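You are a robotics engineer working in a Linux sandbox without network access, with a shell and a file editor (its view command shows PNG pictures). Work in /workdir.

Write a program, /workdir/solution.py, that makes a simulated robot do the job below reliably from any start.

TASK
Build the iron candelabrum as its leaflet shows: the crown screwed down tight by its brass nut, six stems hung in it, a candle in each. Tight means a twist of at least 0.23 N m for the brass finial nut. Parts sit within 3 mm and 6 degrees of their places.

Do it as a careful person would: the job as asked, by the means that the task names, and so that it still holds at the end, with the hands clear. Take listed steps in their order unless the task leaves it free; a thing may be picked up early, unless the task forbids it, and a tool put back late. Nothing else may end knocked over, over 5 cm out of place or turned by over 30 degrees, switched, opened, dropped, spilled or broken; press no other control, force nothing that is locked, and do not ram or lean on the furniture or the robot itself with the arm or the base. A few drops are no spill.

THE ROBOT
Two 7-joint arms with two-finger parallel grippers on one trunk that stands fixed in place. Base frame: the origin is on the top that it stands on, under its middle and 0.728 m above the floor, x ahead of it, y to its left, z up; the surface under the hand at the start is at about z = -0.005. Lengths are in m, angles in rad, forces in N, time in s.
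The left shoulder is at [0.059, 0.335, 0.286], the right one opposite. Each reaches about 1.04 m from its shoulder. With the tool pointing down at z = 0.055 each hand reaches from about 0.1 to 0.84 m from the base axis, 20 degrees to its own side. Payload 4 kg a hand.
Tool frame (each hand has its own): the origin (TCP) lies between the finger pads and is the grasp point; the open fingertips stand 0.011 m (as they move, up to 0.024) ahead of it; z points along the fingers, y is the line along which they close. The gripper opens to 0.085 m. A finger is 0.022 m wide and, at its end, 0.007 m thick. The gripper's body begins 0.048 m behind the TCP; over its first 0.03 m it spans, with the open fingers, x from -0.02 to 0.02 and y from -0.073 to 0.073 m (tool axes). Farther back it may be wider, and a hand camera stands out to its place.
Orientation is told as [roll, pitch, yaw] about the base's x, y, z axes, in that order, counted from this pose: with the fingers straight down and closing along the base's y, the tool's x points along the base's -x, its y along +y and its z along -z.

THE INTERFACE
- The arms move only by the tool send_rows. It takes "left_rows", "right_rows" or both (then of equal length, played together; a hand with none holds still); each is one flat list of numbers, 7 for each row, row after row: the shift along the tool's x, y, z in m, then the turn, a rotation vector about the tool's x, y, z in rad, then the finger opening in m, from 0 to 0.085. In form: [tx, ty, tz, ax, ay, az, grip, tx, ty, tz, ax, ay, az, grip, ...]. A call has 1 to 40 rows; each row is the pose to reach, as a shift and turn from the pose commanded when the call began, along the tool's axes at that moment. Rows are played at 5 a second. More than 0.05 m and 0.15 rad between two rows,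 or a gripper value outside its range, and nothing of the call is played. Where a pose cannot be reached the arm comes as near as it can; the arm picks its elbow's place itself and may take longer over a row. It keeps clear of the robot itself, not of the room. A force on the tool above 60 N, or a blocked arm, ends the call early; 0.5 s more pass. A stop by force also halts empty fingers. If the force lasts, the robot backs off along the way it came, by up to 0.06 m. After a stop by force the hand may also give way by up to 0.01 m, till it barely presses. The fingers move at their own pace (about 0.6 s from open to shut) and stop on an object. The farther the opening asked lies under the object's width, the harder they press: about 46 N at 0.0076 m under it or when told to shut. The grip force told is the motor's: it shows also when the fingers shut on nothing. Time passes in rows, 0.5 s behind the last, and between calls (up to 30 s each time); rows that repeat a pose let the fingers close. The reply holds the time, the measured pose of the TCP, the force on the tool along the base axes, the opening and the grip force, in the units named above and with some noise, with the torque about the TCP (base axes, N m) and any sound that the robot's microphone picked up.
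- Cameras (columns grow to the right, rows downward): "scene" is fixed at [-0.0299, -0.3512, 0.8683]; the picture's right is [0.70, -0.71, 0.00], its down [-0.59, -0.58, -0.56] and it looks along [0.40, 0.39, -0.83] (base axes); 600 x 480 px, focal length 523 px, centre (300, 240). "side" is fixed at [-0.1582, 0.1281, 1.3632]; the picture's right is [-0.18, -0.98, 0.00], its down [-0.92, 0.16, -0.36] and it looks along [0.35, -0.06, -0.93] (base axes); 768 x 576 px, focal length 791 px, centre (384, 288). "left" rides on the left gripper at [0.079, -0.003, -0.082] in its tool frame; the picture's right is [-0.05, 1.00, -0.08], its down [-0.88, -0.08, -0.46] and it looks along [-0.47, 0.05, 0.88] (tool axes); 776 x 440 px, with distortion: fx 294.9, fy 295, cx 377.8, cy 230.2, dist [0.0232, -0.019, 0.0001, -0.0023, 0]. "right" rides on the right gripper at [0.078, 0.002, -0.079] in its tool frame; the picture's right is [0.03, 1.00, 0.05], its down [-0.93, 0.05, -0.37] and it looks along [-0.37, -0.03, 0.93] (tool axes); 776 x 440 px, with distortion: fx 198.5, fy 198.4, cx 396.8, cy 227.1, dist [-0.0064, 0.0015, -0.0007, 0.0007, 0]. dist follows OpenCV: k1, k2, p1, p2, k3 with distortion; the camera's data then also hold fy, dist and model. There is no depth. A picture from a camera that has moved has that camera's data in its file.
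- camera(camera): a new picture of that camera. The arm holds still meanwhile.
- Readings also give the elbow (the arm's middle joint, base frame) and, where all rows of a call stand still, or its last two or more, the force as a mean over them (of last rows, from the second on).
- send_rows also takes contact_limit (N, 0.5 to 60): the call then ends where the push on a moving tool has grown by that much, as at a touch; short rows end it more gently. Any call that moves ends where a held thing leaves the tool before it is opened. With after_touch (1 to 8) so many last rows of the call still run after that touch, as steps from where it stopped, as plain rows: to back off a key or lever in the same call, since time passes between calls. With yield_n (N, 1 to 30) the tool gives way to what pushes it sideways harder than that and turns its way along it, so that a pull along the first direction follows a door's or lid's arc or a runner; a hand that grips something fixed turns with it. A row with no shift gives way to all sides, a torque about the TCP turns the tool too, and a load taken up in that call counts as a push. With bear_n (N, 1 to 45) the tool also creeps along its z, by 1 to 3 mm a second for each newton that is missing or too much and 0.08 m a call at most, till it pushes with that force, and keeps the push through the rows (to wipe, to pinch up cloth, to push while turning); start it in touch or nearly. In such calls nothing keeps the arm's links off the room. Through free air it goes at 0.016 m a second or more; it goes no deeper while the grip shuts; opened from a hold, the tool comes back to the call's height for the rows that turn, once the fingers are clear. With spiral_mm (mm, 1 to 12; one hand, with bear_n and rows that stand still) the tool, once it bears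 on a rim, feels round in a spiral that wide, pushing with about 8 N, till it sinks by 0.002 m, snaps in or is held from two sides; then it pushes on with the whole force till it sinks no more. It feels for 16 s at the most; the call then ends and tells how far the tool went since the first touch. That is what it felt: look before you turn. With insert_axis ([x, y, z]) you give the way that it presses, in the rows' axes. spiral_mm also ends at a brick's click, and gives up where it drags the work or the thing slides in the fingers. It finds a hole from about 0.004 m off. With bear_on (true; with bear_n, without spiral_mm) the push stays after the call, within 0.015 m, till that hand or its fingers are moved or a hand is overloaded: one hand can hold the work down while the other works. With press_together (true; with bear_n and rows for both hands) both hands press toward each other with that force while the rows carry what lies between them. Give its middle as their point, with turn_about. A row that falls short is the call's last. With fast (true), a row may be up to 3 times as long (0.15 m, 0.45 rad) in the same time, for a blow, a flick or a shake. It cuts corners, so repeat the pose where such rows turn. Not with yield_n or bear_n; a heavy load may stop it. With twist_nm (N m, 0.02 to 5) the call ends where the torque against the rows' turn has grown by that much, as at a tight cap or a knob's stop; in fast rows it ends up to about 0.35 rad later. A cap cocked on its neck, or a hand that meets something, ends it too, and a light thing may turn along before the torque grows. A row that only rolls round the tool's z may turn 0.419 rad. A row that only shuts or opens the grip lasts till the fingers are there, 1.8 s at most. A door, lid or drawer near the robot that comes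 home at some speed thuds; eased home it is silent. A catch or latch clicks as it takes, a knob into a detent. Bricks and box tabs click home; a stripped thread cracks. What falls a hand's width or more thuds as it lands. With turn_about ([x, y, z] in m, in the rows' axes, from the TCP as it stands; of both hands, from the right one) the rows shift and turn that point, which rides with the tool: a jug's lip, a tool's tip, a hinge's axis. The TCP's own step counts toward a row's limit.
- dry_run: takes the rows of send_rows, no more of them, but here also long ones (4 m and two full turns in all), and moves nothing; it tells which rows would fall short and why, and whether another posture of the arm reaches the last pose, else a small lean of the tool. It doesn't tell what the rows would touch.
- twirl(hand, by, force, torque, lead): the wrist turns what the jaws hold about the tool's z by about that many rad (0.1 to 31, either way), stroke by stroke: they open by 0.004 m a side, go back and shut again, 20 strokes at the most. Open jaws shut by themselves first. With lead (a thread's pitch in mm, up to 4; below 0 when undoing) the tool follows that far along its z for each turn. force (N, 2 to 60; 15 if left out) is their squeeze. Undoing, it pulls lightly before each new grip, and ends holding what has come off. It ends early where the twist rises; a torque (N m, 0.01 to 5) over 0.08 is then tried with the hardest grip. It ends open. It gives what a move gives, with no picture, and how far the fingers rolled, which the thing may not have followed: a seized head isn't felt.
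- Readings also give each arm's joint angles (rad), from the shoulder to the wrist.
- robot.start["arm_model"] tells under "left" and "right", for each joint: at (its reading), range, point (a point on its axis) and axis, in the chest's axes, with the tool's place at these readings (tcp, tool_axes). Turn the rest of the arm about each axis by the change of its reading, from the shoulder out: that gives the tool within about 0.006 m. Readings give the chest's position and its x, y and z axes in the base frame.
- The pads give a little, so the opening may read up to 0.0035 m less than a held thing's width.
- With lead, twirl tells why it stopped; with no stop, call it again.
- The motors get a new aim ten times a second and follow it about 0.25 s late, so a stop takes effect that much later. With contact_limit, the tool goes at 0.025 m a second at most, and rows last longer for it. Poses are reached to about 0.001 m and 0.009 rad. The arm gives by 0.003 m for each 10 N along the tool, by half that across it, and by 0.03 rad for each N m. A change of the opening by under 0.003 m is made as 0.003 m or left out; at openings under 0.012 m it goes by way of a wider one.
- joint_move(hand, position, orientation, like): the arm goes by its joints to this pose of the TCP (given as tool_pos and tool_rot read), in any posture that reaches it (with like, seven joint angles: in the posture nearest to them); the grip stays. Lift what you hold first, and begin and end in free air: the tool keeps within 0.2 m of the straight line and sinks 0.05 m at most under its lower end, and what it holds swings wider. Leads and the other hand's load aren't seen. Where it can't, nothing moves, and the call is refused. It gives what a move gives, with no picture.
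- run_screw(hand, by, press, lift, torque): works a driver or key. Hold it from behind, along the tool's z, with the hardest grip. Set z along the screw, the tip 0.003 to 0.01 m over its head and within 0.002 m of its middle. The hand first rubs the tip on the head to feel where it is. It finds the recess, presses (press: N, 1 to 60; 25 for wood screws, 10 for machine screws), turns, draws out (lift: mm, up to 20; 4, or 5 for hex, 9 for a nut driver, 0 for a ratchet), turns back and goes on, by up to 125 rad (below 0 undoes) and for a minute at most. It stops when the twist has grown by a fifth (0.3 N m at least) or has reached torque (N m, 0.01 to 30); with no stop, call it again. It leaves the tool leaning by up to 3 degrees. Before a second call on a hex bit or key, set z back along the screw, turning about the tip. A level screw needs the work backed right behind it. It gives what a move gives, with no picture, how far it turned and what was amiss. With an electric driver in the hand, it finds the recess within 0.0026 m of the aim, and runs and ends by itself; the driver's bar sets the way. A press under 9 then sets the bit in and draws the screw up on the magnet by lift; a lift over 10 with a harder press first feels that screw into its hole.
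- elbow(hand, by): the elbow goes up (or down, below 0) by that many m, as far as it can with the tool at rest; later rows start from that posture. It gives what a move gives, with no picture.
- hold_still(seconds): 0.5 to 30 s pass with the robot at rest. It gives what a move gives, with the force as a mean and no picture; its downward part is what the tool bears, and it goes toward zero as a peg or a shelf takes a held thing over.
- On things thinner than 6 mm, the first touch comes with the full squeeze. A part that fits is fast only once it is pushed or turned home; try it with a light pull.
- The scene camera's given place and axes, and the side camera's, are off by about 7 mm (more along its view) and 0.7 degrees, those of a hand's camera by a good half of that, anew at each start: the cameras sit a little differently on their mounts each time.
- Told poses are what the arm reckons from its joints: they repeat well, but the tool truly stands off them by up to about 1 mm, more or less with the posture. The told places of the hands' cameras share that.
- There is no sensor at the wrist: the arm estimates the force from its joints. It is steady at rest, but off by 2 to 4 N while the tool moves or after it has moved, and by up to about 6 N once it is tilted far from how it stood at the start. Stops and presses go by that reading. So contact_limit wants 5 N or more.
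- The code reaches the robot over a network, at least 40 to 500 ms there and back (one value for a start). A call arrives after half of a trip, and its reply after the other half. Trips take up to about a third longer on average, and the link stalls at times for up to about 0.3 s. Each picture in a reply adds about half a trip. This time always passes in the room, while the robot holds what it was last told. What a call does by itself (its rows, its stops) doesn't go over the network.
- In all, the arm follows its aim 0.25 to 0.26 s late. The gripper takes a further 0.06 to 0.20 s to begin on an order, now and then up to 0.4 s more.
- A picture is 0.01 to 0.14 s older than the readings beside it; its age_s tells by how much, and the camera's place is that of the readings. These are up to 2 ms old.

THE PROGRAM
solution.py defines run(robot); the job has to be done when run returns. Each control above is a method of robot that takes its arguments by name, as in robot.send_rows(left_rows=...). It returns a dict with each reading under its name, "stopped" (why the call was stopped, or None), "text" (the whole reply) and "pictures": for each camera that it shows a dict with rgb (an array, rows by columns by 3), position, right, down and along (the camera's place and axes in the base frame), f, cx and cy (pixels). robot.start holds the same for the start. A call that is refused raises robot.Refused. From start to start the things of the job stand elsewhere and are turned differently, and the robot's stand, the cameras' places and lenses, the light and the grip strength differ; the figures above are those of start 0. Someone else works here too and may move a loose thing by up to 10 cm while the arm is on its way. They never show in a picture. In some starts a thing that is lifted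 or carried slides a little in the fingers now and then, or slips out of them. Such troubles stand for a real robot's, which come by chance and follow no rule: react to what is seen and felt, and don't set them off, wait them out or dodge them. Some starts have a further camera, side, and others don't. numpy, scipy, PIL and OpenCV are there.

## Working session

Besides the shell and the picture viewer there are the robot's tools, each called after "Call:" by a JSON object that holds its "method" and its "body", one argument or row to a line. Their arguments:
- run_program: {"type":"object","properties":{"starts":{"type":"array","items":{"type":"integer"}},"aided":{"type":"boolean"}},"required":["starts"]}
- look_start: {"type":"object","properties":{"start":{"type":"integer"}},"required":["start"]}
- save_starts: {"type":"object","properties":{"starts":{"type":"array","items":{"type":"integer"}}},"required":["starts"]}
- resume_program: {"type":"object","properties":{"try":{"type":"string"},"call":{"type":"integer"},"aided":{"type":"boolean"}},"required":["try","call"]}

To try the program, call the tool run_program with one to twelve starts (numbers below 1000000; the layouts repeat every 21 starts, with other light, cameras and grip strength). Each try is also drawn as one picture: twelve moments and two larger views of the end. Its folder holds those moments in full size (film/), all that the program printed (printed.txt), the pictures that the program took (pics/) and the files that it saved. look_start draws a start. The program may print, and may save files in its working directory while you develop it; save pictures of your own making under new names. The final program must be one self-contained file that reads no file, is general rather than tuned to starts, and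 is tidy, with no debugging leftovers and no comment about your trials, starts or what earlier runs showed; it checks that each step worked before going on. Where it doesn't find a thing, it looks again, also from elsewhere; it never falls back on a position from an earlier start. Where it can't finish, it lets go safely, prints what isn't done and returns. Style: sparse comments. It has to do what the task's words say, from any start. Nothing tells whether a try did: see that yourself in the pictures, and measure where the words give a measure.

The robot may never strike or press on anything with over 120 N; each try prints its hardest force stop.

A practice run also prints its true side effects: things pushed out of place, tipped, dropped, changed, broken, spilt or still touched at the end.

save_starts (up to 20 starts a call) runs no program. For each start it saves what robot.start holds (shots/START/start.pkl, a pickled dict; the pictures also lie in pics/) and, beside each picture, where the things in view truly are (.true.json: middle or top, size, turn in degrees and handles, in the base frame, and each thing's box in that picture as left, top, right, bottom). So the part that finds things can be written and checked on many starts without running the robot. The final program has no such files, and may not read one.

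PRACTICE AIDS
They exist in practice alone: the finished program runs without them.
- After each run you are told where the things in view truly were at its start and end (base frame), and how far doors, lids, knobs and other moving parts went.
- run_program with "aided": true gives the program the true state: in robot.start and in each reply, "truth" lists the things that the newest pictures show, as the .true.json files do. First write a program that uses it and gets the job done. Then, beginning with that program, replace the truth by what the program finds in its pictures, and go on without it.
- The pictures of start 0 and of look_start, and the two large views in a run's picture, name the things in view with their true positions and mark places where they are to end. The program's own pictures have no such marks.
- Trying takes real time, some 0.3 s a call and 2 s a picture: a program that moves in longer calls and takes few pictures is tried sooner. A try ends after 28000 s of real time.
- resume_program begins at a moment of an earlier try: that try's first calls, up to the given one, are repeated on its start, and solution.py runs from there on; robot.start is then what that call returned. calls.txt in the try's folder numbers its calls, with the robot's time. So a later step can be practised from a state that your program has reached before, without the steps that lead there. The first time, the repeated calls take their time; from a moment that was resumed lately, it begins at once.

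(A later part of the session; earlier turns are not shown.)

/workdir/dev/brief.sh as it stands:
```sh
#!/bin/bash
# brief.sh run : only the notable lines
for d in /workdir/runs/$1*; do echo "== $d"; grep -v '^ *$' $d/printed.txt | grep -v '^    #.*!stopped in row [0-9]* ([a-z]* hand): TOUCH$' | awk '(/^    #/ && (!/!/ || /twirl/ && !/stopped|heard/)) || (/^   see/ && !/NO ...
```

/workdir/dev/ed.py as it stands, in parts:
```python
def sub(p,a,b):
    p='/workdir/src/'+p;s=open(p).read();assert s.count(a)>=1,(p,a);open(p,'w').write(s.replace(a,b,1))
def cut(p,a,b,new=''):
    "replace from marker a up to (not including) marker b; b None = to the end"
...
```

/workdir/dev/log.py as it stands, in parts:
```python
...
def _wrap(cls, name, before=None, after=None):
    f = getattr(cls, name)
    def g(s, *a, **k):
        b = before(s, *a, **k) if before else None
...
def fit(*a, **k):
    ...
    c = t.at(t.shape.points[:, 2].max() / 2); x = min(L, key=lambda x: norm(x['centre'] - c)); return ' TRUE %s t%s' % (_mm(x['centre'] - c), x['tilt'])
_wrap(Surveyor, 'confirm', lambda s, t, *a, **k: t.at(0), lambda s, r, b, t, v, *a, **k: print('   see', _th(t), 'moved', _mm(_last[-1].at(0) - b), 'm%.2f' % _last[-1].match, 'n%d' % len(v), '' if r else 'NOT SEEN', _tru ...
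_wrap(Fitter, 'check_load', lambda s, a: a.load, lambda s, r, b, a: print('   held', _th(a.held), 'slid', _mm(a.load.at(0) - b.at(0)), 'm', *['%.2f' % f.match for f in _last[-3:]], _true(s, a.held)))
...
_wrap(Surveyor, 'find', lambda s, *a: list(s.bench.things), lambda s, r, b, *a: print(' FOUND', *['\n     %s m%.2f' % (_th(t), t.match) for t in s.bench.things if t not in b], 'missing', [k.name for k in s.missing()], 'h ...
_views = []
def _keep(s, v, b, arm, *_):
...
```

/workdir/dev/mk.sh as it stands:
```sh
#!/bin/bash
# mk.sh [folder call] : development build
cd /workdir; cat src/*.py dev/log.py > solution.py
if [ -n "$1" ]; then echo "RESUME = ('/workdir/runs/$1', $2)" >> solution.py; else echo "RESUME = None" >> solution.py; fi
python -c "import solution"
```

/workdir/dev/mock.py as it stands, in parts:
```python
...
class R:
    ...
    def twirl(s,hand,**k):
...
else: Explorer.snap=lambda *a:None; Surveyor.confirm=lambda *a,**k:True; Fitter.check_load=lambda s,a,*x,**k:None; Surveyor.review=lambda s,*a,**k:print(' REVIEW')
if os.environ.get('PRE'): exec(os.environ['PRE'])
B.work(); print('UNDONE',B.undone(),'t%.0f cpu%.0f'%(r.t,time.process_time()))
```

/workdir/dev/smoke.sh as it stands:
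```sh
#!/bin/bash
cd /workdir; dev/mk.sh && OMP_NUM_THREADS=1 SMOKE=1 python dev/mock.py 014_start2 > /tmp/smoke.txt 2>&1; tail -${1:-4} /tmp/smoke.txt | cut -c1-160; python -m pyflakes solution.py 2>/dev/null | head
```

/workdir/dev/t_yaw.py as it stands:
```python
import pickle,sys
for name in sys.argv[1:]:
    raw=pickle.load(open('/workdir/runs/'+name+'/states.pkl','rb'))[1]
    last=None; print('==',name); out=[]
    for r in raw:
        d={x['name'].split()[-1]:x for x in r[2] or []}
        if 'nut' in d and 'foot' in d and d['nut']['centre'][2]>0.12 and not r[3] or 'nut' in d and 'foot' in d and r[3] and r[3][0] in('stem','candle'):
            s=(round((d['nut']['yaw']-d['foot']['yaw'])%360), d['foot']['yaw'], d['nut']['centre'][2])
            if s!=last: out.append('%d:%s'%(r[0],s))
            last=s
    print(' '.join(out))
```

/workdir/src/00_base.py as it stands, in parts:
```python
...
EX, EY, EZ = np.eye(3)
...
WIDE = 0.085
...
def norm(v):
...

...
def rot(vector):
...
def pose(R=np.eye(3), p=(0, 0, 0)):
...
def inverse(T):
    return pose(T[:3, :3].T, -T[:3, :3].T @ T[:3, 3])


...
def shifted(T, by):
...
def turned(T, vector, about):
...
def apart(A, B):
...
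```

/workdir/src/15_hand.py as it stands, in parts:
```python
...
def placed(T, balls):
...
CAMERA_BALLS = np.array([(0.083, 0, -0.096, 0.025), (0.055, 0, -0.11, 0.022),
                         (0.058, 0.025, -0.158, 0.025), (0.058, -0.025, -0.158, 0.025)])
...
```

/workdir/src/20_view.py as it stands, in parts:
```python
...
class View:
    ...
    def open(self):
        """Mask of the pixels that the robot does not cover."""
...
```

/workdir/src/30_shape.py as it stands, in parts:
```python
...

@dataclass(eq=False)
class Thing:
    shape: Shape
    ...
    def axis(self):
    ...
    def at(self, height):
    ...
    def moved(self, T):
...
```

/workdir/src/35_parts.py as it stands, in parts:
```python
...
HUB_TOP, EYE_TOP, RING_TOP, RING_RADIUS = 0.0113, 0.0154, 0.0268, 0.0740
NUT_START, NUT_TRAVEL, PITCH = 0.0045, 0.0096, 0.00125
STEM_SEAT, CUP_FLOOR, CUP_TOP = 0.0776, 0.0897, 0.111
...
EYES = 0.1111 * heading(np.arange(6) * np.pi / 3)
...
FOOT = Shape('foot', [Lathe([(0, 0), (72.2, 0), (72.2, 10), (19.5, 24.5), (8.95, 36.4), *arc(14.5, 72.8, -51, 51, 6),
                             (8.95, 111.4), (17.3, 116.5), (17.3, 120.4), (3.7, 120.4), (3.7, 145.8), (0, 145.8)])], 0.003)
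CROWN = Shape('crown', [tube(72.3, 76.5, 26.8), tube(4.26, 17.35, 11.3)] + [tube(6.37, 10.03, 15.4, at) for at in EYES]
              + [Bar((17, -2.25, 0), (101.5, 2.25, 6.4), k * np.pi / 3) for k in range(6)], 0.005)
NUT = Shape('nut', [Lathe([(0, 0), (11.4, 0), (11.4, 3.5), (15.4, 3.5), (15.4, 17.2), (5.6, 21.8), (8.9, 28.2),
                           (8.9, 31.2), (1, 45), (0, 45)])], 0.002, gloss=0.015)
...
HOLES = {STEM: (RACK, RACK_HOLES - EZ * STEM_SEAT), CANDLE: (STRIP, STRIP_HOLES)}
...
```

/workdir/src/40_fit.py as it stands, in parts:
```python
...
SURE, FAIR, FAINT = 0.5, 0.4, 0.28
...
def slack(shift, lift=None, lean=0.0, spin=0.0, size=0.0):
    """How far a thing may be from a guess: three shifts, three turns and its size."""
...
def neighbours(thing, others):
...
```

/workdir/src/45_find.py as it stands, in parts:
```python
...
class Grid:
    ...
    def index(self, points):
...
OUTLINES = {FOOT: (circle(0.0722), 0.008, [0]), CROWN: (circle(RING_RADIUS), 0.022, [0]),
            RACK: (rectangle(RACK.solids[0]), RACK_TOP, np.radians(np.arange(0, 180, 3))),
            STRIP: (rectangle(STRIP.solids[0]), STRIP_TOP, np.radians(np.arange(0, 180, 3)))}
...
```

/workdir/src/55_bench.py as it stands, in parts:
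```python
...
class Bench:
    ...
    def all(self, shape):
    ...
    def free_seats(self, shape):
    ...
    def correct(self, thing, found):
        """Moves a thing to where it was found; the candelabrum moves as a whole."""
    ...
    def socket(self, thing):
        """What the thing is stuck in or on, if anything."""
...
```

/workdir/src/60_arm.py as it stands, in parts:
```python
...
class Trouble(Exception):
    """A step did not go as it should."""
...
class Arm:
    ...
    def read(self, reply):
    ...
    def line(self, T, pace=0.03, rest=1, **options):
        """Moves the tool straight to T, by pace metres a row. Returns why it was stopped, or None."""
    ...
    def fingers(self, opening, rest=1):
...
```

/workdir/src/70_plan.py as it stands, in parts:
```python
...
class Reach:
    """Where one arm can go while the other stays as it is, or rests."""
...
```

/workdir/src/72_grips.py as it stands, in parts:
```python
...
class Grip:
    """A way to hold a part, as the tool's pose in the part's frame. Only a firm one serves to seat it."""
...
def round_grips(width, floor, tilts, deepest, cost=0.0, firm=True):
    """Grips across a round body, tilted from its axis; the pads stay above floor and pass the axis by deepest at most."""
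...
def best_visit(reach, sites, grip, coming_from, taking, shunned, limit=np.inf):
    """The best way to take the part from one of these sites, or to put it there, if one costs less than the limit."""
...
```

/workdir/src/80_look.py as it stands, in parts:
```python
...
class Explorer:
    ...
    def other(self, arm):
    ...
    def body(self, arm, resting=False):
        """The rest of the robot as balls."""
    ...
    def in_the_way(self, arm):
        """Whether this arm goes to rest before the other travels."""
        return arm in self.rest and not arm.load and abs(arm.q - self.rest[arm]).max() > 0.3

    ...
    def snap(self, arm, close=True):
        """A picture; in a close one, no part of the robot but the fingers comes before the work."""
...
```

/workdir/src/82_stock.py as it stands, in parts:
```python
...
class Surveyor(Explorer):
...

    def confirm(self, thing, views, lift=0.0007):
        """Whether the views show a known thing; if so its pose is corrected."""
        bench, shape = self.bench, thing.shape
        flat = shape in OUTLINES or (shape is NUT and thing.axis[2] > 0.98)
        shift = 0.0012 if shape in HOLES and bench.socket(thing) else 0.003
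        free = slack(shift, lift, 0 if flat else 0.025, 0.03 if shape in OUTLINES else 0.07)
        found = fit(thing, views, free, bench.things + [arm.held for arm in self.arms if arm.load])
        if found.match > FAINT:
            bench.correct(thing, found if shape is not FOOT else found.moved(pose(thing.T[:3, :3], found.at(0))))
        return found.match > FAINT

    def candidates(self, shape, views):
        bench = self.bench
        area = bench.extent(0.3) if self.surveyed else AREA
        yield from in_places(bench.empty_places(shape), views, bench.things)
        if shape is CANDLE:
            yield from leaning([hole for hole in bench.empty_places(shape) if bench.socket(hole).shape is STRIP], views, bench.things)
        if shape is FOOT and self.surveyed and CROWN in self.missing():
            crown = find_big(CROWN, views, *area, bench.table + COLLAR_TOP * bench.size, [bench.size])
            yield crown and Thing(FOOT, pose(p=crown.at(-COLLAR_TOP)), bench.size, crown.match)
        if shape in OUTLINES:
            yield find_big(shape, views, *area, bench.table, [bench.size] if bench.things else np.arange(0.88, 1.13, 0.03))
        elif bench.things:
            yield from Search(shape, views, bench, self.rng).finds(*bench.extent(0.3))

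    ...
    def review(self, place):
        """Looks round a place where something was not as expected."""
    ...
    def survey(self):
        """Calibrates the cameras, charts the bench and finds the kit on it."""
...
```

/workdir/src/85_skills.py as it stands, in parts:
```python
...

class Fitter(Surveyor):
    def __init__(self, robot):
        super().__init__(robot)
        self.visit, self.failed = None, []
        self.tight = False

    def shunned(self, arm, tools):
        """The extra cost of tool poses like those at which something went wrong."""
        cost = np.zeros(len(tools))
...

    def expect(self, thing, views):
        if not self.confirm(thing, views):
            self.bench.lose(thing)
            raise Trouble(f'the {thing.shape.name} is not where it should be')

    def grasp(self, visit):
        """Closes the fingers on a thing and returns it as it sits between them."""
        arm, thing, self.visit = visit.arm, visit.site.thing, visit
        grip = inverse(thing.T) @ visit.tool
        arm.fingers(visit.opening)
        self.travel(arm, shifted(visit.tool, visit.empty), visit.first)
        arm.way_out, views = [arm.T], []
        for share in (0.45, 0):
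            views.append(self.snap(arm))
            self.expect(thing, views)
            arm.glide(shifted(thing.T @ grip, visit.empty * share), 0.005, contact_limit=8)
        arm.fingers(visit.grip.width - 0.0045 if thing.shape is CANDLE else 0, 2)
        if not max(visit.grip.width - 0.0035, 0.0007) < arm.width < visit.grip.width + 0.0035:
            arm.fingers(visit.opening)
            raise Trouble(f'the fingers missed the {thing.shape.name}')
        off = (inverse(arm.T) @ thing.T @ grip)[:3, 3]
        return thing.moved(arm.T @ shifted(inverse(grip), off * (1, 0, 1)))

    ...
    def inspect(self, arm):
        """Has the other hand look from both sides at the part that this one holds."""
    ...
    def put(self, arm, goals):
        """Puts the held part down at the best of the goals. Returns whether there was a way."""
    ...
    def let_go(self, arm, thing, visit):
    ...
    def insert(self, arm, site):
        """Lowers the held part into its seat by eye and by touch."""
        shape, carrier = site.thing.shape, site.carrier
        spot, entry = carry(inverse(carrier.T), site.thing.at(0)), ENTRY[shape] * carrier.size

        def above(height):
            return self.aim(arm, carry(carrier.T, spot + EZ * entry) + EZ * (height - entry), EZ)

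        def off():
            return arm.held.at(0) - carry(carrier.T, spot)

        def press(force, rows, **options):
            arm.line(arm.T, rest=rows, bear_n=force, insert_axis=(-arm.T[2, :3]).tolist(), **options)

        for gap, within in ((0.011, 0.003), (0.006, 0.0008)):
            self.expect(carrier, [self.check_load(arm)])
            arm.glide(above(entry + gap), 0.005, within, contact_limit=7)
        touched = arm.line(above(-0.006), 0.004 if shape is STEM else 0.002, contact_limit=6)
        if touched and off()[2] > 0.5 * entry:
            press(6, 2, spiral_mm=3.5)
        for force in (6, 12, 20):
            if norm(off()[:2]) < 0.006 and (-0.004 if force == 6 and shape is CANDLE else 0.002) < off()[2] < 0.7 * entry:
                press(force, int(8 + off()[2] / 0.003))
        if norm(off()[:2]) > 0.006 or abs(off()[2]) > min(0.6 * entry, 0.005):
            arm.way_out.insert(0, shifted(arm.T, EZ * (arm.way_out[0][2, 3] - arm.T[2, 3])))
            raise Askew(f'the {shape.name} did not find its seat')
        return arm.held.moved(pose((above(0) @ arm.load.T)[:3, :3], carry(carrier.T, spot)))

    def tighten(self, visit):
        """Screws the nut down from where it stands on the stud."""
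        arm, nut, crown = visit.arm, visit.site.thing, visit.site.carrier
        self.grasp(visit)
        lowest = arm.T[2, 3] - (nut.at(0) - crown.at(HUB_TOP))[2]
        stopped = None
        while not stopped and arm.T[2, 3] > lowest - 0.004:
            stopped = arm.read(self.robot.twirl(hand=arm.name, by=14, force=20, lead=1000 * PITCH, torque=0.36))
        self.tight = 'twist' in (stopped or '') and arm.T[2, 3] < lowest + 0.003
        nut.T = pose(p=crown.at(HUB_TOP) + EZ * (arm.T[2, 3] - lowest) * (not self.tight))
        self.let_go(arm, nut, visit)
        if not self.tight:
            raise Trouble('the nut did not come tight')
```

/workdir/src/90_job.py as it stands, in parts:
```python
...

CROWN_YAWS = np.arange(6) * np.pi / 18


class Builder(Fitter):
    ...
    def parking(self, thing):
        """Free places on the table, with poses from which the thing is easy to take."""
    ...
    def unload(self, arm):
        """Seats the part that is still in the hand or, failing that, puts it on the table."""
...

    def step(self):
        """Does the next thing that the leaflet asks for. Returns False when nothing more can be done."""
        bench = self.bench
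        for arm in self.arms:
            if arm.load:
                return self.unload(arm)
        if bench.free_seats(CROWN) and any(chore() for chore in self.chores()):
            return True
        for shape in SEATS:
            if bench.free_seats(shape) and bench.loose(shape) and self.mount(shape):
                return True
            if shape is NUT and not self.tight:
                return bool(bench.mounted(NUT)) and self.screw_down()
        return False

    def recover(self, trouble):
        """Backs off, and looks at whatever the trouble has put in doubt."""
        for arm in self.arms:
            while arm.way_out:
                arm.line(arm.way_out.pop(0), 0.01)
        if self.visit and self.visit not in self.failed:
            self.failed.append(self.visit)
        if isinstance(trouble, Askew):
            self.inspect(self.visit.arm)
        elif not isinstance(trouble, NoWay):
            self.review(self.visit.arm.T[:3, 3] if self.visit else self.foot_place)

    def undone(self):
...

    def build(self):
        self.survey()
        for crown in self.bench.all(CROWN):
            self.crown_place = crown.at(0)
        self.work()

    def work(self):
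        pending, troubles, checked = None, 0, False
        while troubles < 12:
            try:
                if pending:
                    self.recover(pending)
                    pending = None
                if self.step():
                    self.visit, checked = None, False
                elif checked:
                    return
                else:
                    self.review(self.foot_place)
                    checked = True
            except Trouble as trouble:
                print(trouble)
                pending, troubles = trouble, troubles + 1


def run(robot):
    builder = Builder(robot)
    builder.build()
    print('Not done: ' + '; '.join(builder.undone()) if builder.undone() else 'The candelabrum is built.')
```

```bash
cd /workdir && cat dev/ed.py && cat > /tmp/e.py <<'EOF'
exec(open('/workdir/dev/ed.py').read())
sub('35_parts','NUT_START, NUT_TRAVEL, PITCH = 0.0045, 0.0096, 0.00125','NUT_START, NUT_TRAVEL, PITCH = 0.0058, 0.0083, 0.00125')
cut('82_stock','    def confirm(','    def candidates(','''    def confirm(self, thing, views, lift=0.0007, least=FAINT):
        """Whether the views show a known thing; if so its pose is corrected."""
        bench, shape = self.bench, thing.shape
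        flat = shape in OUTLINES or (shape is NUT and thing.axis[2] > 0.98)
        shift = 0.0012 if shape in HOLES and bench.socket(thing) else 0.003
        free = slack(shift, lift, 0 if flat else 0.025, 0.03 if shape in OUTLINES else 0.07)
        others = bench.things + [arm.held for arm in self.arms if arm.load]
        found = fit(thing, views, free, others)
        if shape is CROWN:
            # Its rings fit however it is turned.
            least, others = max(least, FAIR), neighbours(thing, others)
            fits = [fit(thing.moved(thing.T @ pose(rot(EZ * yaw))), views, free, others) for yaw in np.arange(-5, 6) * 0.1 if found.match < SURE]
            found = max([found] + fits, key=lambda found: found.match)
        if found.match > least:
            bench.correct(thing, found if shape is not FOOT else found.moved(pose(thing.T[:3, :3], found.at(0))))
            thing.match = found.match
        return found.match > least

''')
sub('80_look','return arm in self.rest and not arm.load and abs','return arm in self.rest and not (arm.load or arm.way_out) and abs')
sub('85_skills','''    def expect(self, thing, views):
        if not self.confirm(thing, views):''','''    def expect(self, thing, views, least=FAINT):
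        if not self.confirm(thing, views, least=least):''')
sub('85_skills','''            self.expect(thing, views)
''','''            self.expect(thing, views, FAINT if share else 0.8 * thing.match)
''')
sub('85_skills','''        if norm(off()[:2]) > 0.006 or abs(off()[2]) > min(0.6 * entry, 0.005):''','''        if norm(off()[:2]) > 0.006 or not -0.0048 < off()[2] < min(0.6 * entry, 0.005):''')
s=open('/workdir/src/85_skills.py').read()
s=s[:s.index('    def tighten(')]+'''    def twirl(self, arm, by, torque):
        """Turns the nut on. Returns whether the twist rose to the torque."""
        stopped = arm.read(self.robot.twirl(hand=arm.name, by=by, force=20, lead=1000 * PITCH, torque=torque))
        arm.grip = min(arm.width, WIDE)
        if stopped and 'twist' not in stopped:
            raise Trouble(f'the nut could not be turned: {stopped}')
        return bool(stopped)

    def steady(self, crown, arm):
        """Has the other hand hold the crown by an eye, clear of this hand as it rolls."""
        helper = self.other(arm)
        sweep = placed(arm.T @ np.array([pose(rot(EZ * k * np.pi / 8)) for k in range(16)]), CAMERA_BALLS).reshape(-1, 4)
        reach, site = Reach(helper, self.bench, np.vstack([self.body(helper), sweep]), [crown]), Site(crown, [(0, [EZ * 0.001])])
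        visits = [best_visit(reach, [site], grip, helper.q, True, self.shunned) for grip in eye_grips(crown.size)]
        visit = min(filter(None, visits), key=lambda visit: visit.cost, default=None)
        if visit:
            self.grasp(visit)
        return visit

    def run_down(self, arm, travel):
        start = arm.T[:3, 3]
        for turns in range(2, 13, 2):
            if self.twirl(arm, 4 * np.pi, 0.13):
                return
            arm.line(pose(arm.T[:3, :3], start - EZ * min(turns * PITCH, travel)))
        raise Trouble('the nut does not go down')

    def is_down(self, nut, crown, view):
        low, high = (fit(nut.moved(pose(p=crown.at(HUB_TOP + gap))), [view], slack(0.0006)).match for gap in (0, NUT_TRAVEL))
        return low > high

    def tighten(self, visit):
        """Screws the nut down till the twist has twice been reached with the foot standing still."""
        arm, nut, crown = visit.arm, visit.site.thing, visit.site.carrier
        self.grasp(visit)
        lowest = arm.T[2, 3] - max((nut.at(0) - crown.at(HUB_TOP))[2], 0)
        hold, reached, slipped, proofs = None, False, False, 0
        for torque in FINAL_TORQUES:
            if not (reached or slipped):
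                self.run_down(arm, arm.T[2, 3] - lowest)
                nut.T = pose(p=crown.at(HUB_TOP))
            arm.line(shifted(arm.T, EZ * (lowest - arm.T[2, 3])))
            self.expect(crown, [self.snap(arm)])
            before, reached = crown.T, self.twirl(arm, 0.55, torque)
            self.expect(crown, [self.snap(arm)])
            slipped = apart(before, crown.T)[1] > (0.07 if hold else 0.03)
            proofs += reached and not slipped
            if proofs == 2:
                break
            if slipped and not hold:
                hold = self.steady(crown, arm)
        if hold:
            self.let_go(hold.arm, crown, hold)
        self.visit = visit
        self.let_go(arm, nut, visit)
        if not self.is_down(nut, crown, self.snap(arm)):
            nut.T = pose(p=crown.at(HUB_TOP + NUT_TRAVEL))
            raise Trouble('the nut is not down')
        if not proofs:
            raise Trouble('the nut did not come tight')
        self.tight = True


'''
s=s.replace('class Fitter(Surveyor):','''# Well above the 0.23 N m that count as tight, since the arm only estimates the twist; lower if the pads slip.
FINAL_TORQUES = 0.38, 0.38, 0.38, 0.36, 0.33, 0.3, 0.3


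class Fitter(Surveyor):''')
open('/workdir/src/85_skills.py','w').write(s)
sub('72_grips','''@dataclass(eq=False)
class Site:''','''def eye_grips(size):
    return [Grip(shifted(grip.tool, EYES[0] * size), grip.width) for grip in round_grips(0.02 * size, -0.003, (45, 60, 75, 90), 0.015)]


@dataclass(eq=False)
class Site:''')
cut('90_job','    def step(self):','        if bench.free_seats(CROWN)','''    def step(self):
        """Does the next thing that the leaflet asks for. Returns False when nothing more can be done."""
        bench = self.bench
        for arm in self.arms:
            if arm.load:
                return self.unload(arm)
''')
sub('90_job','''        for arm in self.arms:
            while arm.way_out:
                arm.line(arm.way_out.pop(0), 0.01)
        if self.visit and self.visit not in self.failed:
            self.failed.append(self.visit)
        if isinstance(trouble, Askew):
            self.inspect(self.visit.arm)
''','''        self.back_off()
        if self.visit and self.visit not in self.failed:
            self.failed.append(self.visit)
        if isinstance(trouble, Askew):
            self.inspect(self.visit.arm)
''')
sub('90_job','''    def recover(self, trouble):''','''    def back_off(self):
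        for arm in self.arms:
            if arm.way_out and not arm.load and arm.grip < arm.width - 0.002:
                arm.fingers(arm.width + 0.012)
            while arm.way_out:
                arm.line(arm.way_out.pop(0), 0.01)

    def recover(self, trouble):''')
s=open('/workdir/src/90_job.py').read()
s=s[:s.index('    def build(self):')]+'''    def work(self):
        pending, troubles, checked = None, 0, False
        while troubles < PATIENCE:
            try:
                if pending:
                    self.recover(pending)
                    pending = None
                if self.step():
                    self.visit, checked = None, False
                elif checked:
                    return
                else:
                    self.review(self.foot_place)
                    checked = True
            except Trouble as trouble:
                print(trouble)
                pending, troubles = trouble, troubles + 1

    def empty_hands(self):
        """Puts whatever is still held on the table."""
        for arm in self.arms * 4:
            try:
                self.back_off()
                if arm.load:
                    self.put(arm, self.parking(arm.held))
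            except (Trouble, self.robot.Refused) as trouble:
                print(trouble)
                self.failed += [self.visit] * bool(self.visit)

    def build(self):
        try:
            self.survey()
            for crown in self.bench.all(CROWN):
                self.crown_place = crown.at(0)
            self.work()
        except (Trouble, self.robot.Refused) as trouble:
            print(trouble)
        self.empty_hands()


def run(robot):
    builder = Builder(robot)
    builder.build()
    print('Not done: ' + '; '.join(builder.undone()) if builder.undone() else 'The candelabrum is built.')
'''
s=s.replace("CROWN_YAWS = np.arange(6) * np.pi / 18\n","CROWN_YAWS = np.arange(6) * np.pi / 18\nPATIENCE = 16\n")
open('/workdir/src/90_job.py','w').write(s)
s=open('/workdir/dev/log.py').read()
s=s.replace("_views = []","_wrap(Fitter, 'steady', None, lambda s, r, b, *a: print(' STEADY', bool(r)))\n_views = []")
s=s.replace("'' if r else 'NOT SEEN'","'yaw%.1f' % np.degrees(np.arctan2(t.T[1, 0], t.T[0, 0])) * (t.shape is CROWN) if r else 'NOT SEEN'")
open('/workdir/dev/log.py','w').write(s)
s=open('/workdir/dev/mock.py').read()
s=s.replace("if os.environ.get('PRE')","Fitter.is_down=lambda *a:True\nif os.environ.get('PRE')")
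open('/workdir/dev/mock.py','w').write(s)
EOF
python /tmp/e.py && dev/smoke.sh 2>&1 | tail -5 && dev/mk.sh 017_start8 168
```

```text
def sub(p,a,b):
    p='/workdir/src/'+p;s=open(p).read();assert s.count(a)>=1,(p,a);open(p,'w').write(s.replace(a,b,1))
def cut(p,a,b,new=''):
    "replace from marker a up to (not including) marker b; b None = to the end"
    p='/workdir/src/'+p;s=open(p).read();i=s.index(a);j=len(s) if b is None else s.index(b,i);open(p,'w').write(s[:i]+new+s[j:])Traceback (most recent call last):
  File "/tmp/e.py", line 2, in <module>
    sub('35_parts','NUT_START, NUT_TRAVEL, PITCH = 0.0045, 0.0096, 0.00125','NUT_START, NUT_TRAVEL, PITCH = 0.0058, 0.0083, 0.00125')
    ~~~^^^^^^^^^^^^^^^^^^^^^^^^^^^^^^^^^^^^^^^^^^^^^^^^^^^^^^^^^^^^^^^^^^^^^^^^^^^^^^^^^^^^^^^^^^^^^^^^^^^^^^^^^^^^^^^^^^^^^^^^^^^^^^
  File "<string>", line 2, in sub
FileNotFoundError: [Errno 2] No such file or directory: '/workdir/src/35_parts'
```

```bash
cd /workdir && sed -i "s#p='/workdir/src/'+p;#p='/workdir/src/'+p.removesuffix('.py')+'.py';#" dev/ed.py && python /tmp/e.py && dev/smoke.sh 2>&1 | tail -5 && dev/mk.sh 017_start8 168
```

```text
   see candle [222.2 -135.2 133.3] t0.0 moved [1.6 2.9 -0.4] m0.17 n3  
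 FOUND missing [] hints []
STEP at call 436 t0 cpu48 [1, 1, 6, 6]
UNDONE [] t1507 cpu48
```

Call:
{"method": "resume_program", "body": {
  "try": "017_start8",
  "call": 168,
  "aided": true
}}

```text
start 8: the program ran to its end; ended at 954 s after 172 calls; force stops 0; side effects: cb stem5 is still touched; picture: runs/020_start8/film.png
truly, at the start (base frame, m): candelabrum foot middle [0.342, 0.054, 0.07], turned -135.0 degrees; iron crown ring middle [0.415, 0.354, 0.008], turned -84.0 degrees; iron candle stem middle [0.43, -0.167, 0.067], turned -93.0 degrees; thin dinner candle middle [0.298, -0.117, 0.047], turned -93.0 degrees; iron candle stem middle [0.426, -0.239, 0.067], turned -93.0 degrees; thin dinner candle middle [0.295, -0.167, 0.047], turned -93.0 degrees; iron candle stem middle [0.422, -0.31, 0.067], turned -93.0 degrees; thin dinner candle middle [0.292, -0.217, 0.047], turned -93.0 degrees; iron candle stem middle [0.502, -0.171, 0.067], turned -93.0 degrees; thin dinner candle middle [0.289, -0.266, 0.047], turned -93.0 degrees; iron candle stem middle [0.498, -0.243, 0.067], turned -93.0 degrees; thin dinner candle middle [0.286, -0.316, 0.047], turned -93.0 degrees; iron candle stem middle [0.494, -0.315, 0.067], turned -93.0 degrees; thin dinner candle middle [0.283, -0.366, 0.047], turned -93.0 degrees; brass finial nut middle [0.136, 0.25, 0.01], turned 78.0 degrees; small red wine bottle middle [0.245, -0.61, 0.074], turned 87.0 degrees
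truly, at the end (base frame, m): candelabrum foot middle [0.34, 0.056, 0.07], turned -160.0 degrees; iron crown ring middle [0.34, 0.055, 0.133], turned -115.0 degrees; iron candle stem middle [0.406, -0.038, 0.112], turned -85.0 degrees; thin dinner candle middle [0.298, -0.117, 0.047], turned -93.0 degrees; iron candle stem middle [0.226, 0.045, 0.112], turned -25.0 degrees; thin dinner candle middle [0.295, -0.167, 0.047], turned -93.0 degrees; iron candle stem middle [0.274, 0.149, 0.112], turned -55.0 degrees; thin dinner candle middle [0.292, -0.217, 0.047], turned -93.0 degrees; iron candle stem middle [0.293, -0.049, 0.112], turned -100.0 degrees; thin dinner candle middle [0.289, -0.266, 0.047], turned -93.0 degrees; iron candle stem middle [0.454, 0.066, 0.112], turned -40.0 degrees; thin dinner candle middle [0.286, -0.316, 0.047], turned -93.0 degrees; iron candle stem middle [0.409, 0.137, 0.239], turned 101.0 degrees; thin dinner candle middle [0.283, -0.366, 0.047], turned -93.0 degrees; brass finial nut middle [0.34, 0.056, 0.154], turned 93.0 degrees; candelabrum leaflet middle [0.69, 0.104, 0.137], turned -94.0 degrees
```

```bash
cd /workdir && dev/brief.sh 020_start8 150 | grep -v "^ INSERT.*cost [0-5]\.\|^STEP" | head -50; python dev/t_yaw.py 020_start8; grep "twirl\|see crown" runs/020_start8/printed.txt | head -24 | cut -c1-130
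```

```text
== /workdir/runs/020_start8
 GRASP nut [337.5 59.1 140.2] t0.0 right cost 2.1 lean 0 w32/50 way [0.0 0.0 10.0]
    #187 twirl r t604 [337.3 58.7 160.6] F [ 1.  0. -1.] w48.4 !fingers rolled: 8.046 !strokes: 5 !stopped: the twist at the wrist rose to the torque 
 GRASP crown [337.9 58.1 118.7] t0.0 left cost 1.6 lean 45 w21/39 way [0.0 0.0 1.0]
 STEADY True
    #202 twirl r t642 [337.5 58.8 158.7] F [-1.  0. -2.] w47.2 !fingers rolled: 0.017 !strokes: 2 !stopped: the twist at the wrist rose to the torque 
    #206 twirl r t655 [337.9 58.3 157.3] F [-1. -0. -1.] w47.2 !fingers rolled: 0.017 !strokes: 2 !stopped: the twist at the wrist rose to the torque 
 GRASP stem [429.7 -167.1 9.0] t0.1 right cost 1.2 lean 0 w26/44 way [0.1 -0.2 84.0]
 GRASP stem [501.7 -171.4 9.0] t0.1 right cost 0.9 lean 0 w26/44 way [-0.0 -0.1 84.0]
 GRASP stem [425.4 -239.0 9.1] t0.2 right cost 1.0 lean 0 w26/44 way [0.3 -0.1 84.0]
 GRASP stem [497.6 -243.2 9.2] t0.1 right cost 1.2 lean 0 w26/44 way [-0.1 -0.1 84.0]
 GRASP stem [421.3 -310.2 9.3] t0.4 right cost 1.2 lean 0 w26/44 way [0.2 -0.5 84.0]
 GRASP stem [493.3 -314.9 9.2] t0.1 right cost 1.3 lean 0 w26/44 way [0.0 -0.2 84.0]
    #327 send_ r t921 [372.2 153.2 174.1] F [-0. -2.  6.] w25.2 bear_n=6 spiral_mm=3.5 !the right tool went since the first touch: [0.0035, -0.0021, -
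the stem did not find its seat
  askew stem [371.2 155.7 54.0] t0.7 m 0.35 0.29 0.28 0.27  TRUE [2.6 5.9 93.8] t0
no free way for the left arm
 INSPECTED stem [438.7 112.4 197.7] t44.0 slid [2.9 0.0 -1.1] m 0.53 0.54 0.53  TRUE [0.4 -1.4 0.2] t44
no place for the stem
no place for the stem
no place for the stem
no place for the stem
no place for the stem
no place for the stem
no place for the stem
no place for the stem
no place for the stem
no place for the stem
no place for the stem
no place for the stem
no place for the stem
no place for the stem
no place for the stem
Not done: 1 x crown not in place; 1 x nut not in place; 6 x stem not in place; 6 x candle not in place
END t953 cpu57 calls 340 pics 45
== 020_start8
178:(16, -135.0, 0.161) 189:(265, -135.0, 0.154) 191:(257, -156.0, 0.154) 203:(254, -156.0, 0.154) 207:(253, -156.0, 0.154) 332:(253, -160.0, 0.154)
    #183 twirl r t489 [337.9 58.9 165.1] F [ 2.  1. -1.] w48.0 !fingers rolled: 12.566 !strokes: 5
    #185 twirl r t550 [337.8 59.7 162.2] F [ 1. -2. -2.] w48.0 !fingers rolled: 12.566 !strokes: 5
    #187 twirl r t604 [337.3 58.7 160.6] F [ 1.  0. -1.] w48.4 !fingers rolled: 8.046 !strokes: 5 !stopped: the twist at the wrist
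   see crown [338.1 58.2 118.6] t0.0 moved [0.3 -2.1 -0.1] m0.70 n1 yaw30.7  TRUE [-0.1 -0.2 0.6] t0
    #190 twirl r t612 [337.3 58.8 157.7] F [ 1.  1. -3.] w47.2 !fingers rolled: 0.559 !strokes: 1
   see crown [337.9 58.1 118.7] t0.0 moved [-0.0 -0.2 0.1] m0.34 n1 yaw9.9  TRUE [0.1 0.9 0.5] t0
   see crown [336.7 57.4 119.2] t0.0 moved [-1.2 -0.8 0.4] m0.54 n1 yaw10.4  TRUE [1.3 1.6 0.0] t0
   see crown [336.9 57.5 119.3] t0.0 moved [0.2 0.1 0.1] m0.54 n2 yaw10.3  TRUE [1.1 1.5 -0.1] t0
   see crown [337.8 58.1 118.9] t0.0 moved [0.9 0.6 -0.4] m0.69 n1 yaw10.2  TRUE [0.2 0.9 0.3] t0
    #202 twirl r t642 [337.5 58.8 158.7] F [-1.  0. -2.] w47.2 !fingers rolled: 0.017 !strokes: 2 !stopped: the twist at the wrist
   see crown [337.5 58.3 118.7] t0.0 moved [-0.4 0.2 -0.1] m0.69 n1 yaw10.1  TRUE [-0.5 0.7 0.5] t0
   see crown [337.4 58.3 118.8] t0.0 moved [-0.0 -0.0 0.1] m0.69 n1 yaw10.1  TRUE [-0.4 0.7 0.4] t0
    #206 twirl r t655 [337.9 58.3 157.3] F [-1. -0. -1.] w47.2 !fingers rolled: 0.017 !strokes: 2 !stopped: the twist at the wrist
   see crown [337.4 58.3 118.6] t0.0 moved [-0.1 0.0 -0.2] m0.69 n1 yaw10.0  TRUE [-0.4 0.7 0.6] t0
   see crown [336.1 57.5 119.0] t0.0 moved [-1.3 -0.8 0.4] m0.54 n1 yaw10.2  TRUE [0.9 1.5 0.2] t0
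   see crown [337.7 58.1 118.9] t0.1 moved [1.6 0.6 -0.1] m0.75 n1 yaw10.0  TRUE [-0.7 0.9 0.3] t0
   see crown [337.3 58.0 118.9] t0.1 moved [-0.4 -0.1 0.0] m0.74 n1 yaw10.0  TRUE [-0.3 1.0 0.3] t0
   see crown [336.8 58.0 118.8] t0.2 moved [-0.4 -0.0 -0.1] m0.72 n1 yaw10.0  TRUE [0.2 1.0 0.4] t0
   see crown [337.0 58.0 118.7] t0.3 moved [0.1 0.0 -0.1] m0.74 n1 yaw10.0  TRUE [0.0 1.0 0.5] t0
   see crown [337.3 58.3 118.7] t0.5 moved [0.3 0.3 0.0] m0.75 n1 yaw9.9  TRUE [-0.3 0.7 0.5] t0
   see crown [337.2 58.7 118.7] t0.9 moved [-0.1 0.4 -0.0] m0.76 n1 yaw9.9  TRUE [-0.2 0.3 0.5] t0
   see crown [337.4 58.0 118.7] t1.6 moved [0.2 -0.7 0.0] m0.69 n1 yaw10.0  TRUE [-0.4 1.0 0.5] t0
   see crown [337.3 58.0 118.7] t2.7 moved [-0.1 -0.1 -0.0] m0.69 n1 yaw10.0  TRUE [-0.3 1.0 0.5] t0
   see crown [337.3 58.7 118.8] t4.7 moved [0.0 0.8 0.1] m0.70 n1 yaw10.0  TRUE [-0.3 0.3 0.4] t0
```

```bash
cd /workdir && cat > /tmp/e.py <<'EOF'
exec(open('/workdir/dev/ed.py').read())
sub('00_base','''    return pose(T[:3, :3].T, -T[:3, :3].T @ T[:3, 3])
''','''    return np.linalg.inv(T)
''')
EOF
python /tmp/e.py && dev/smoke.sh 2>&1 | tail -2 && dev/mk.sh
```

```text
STEP at call 436 t0 cpu47 [1, 1, 6, 6]
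UNDONE [] t1506 cpu47
```

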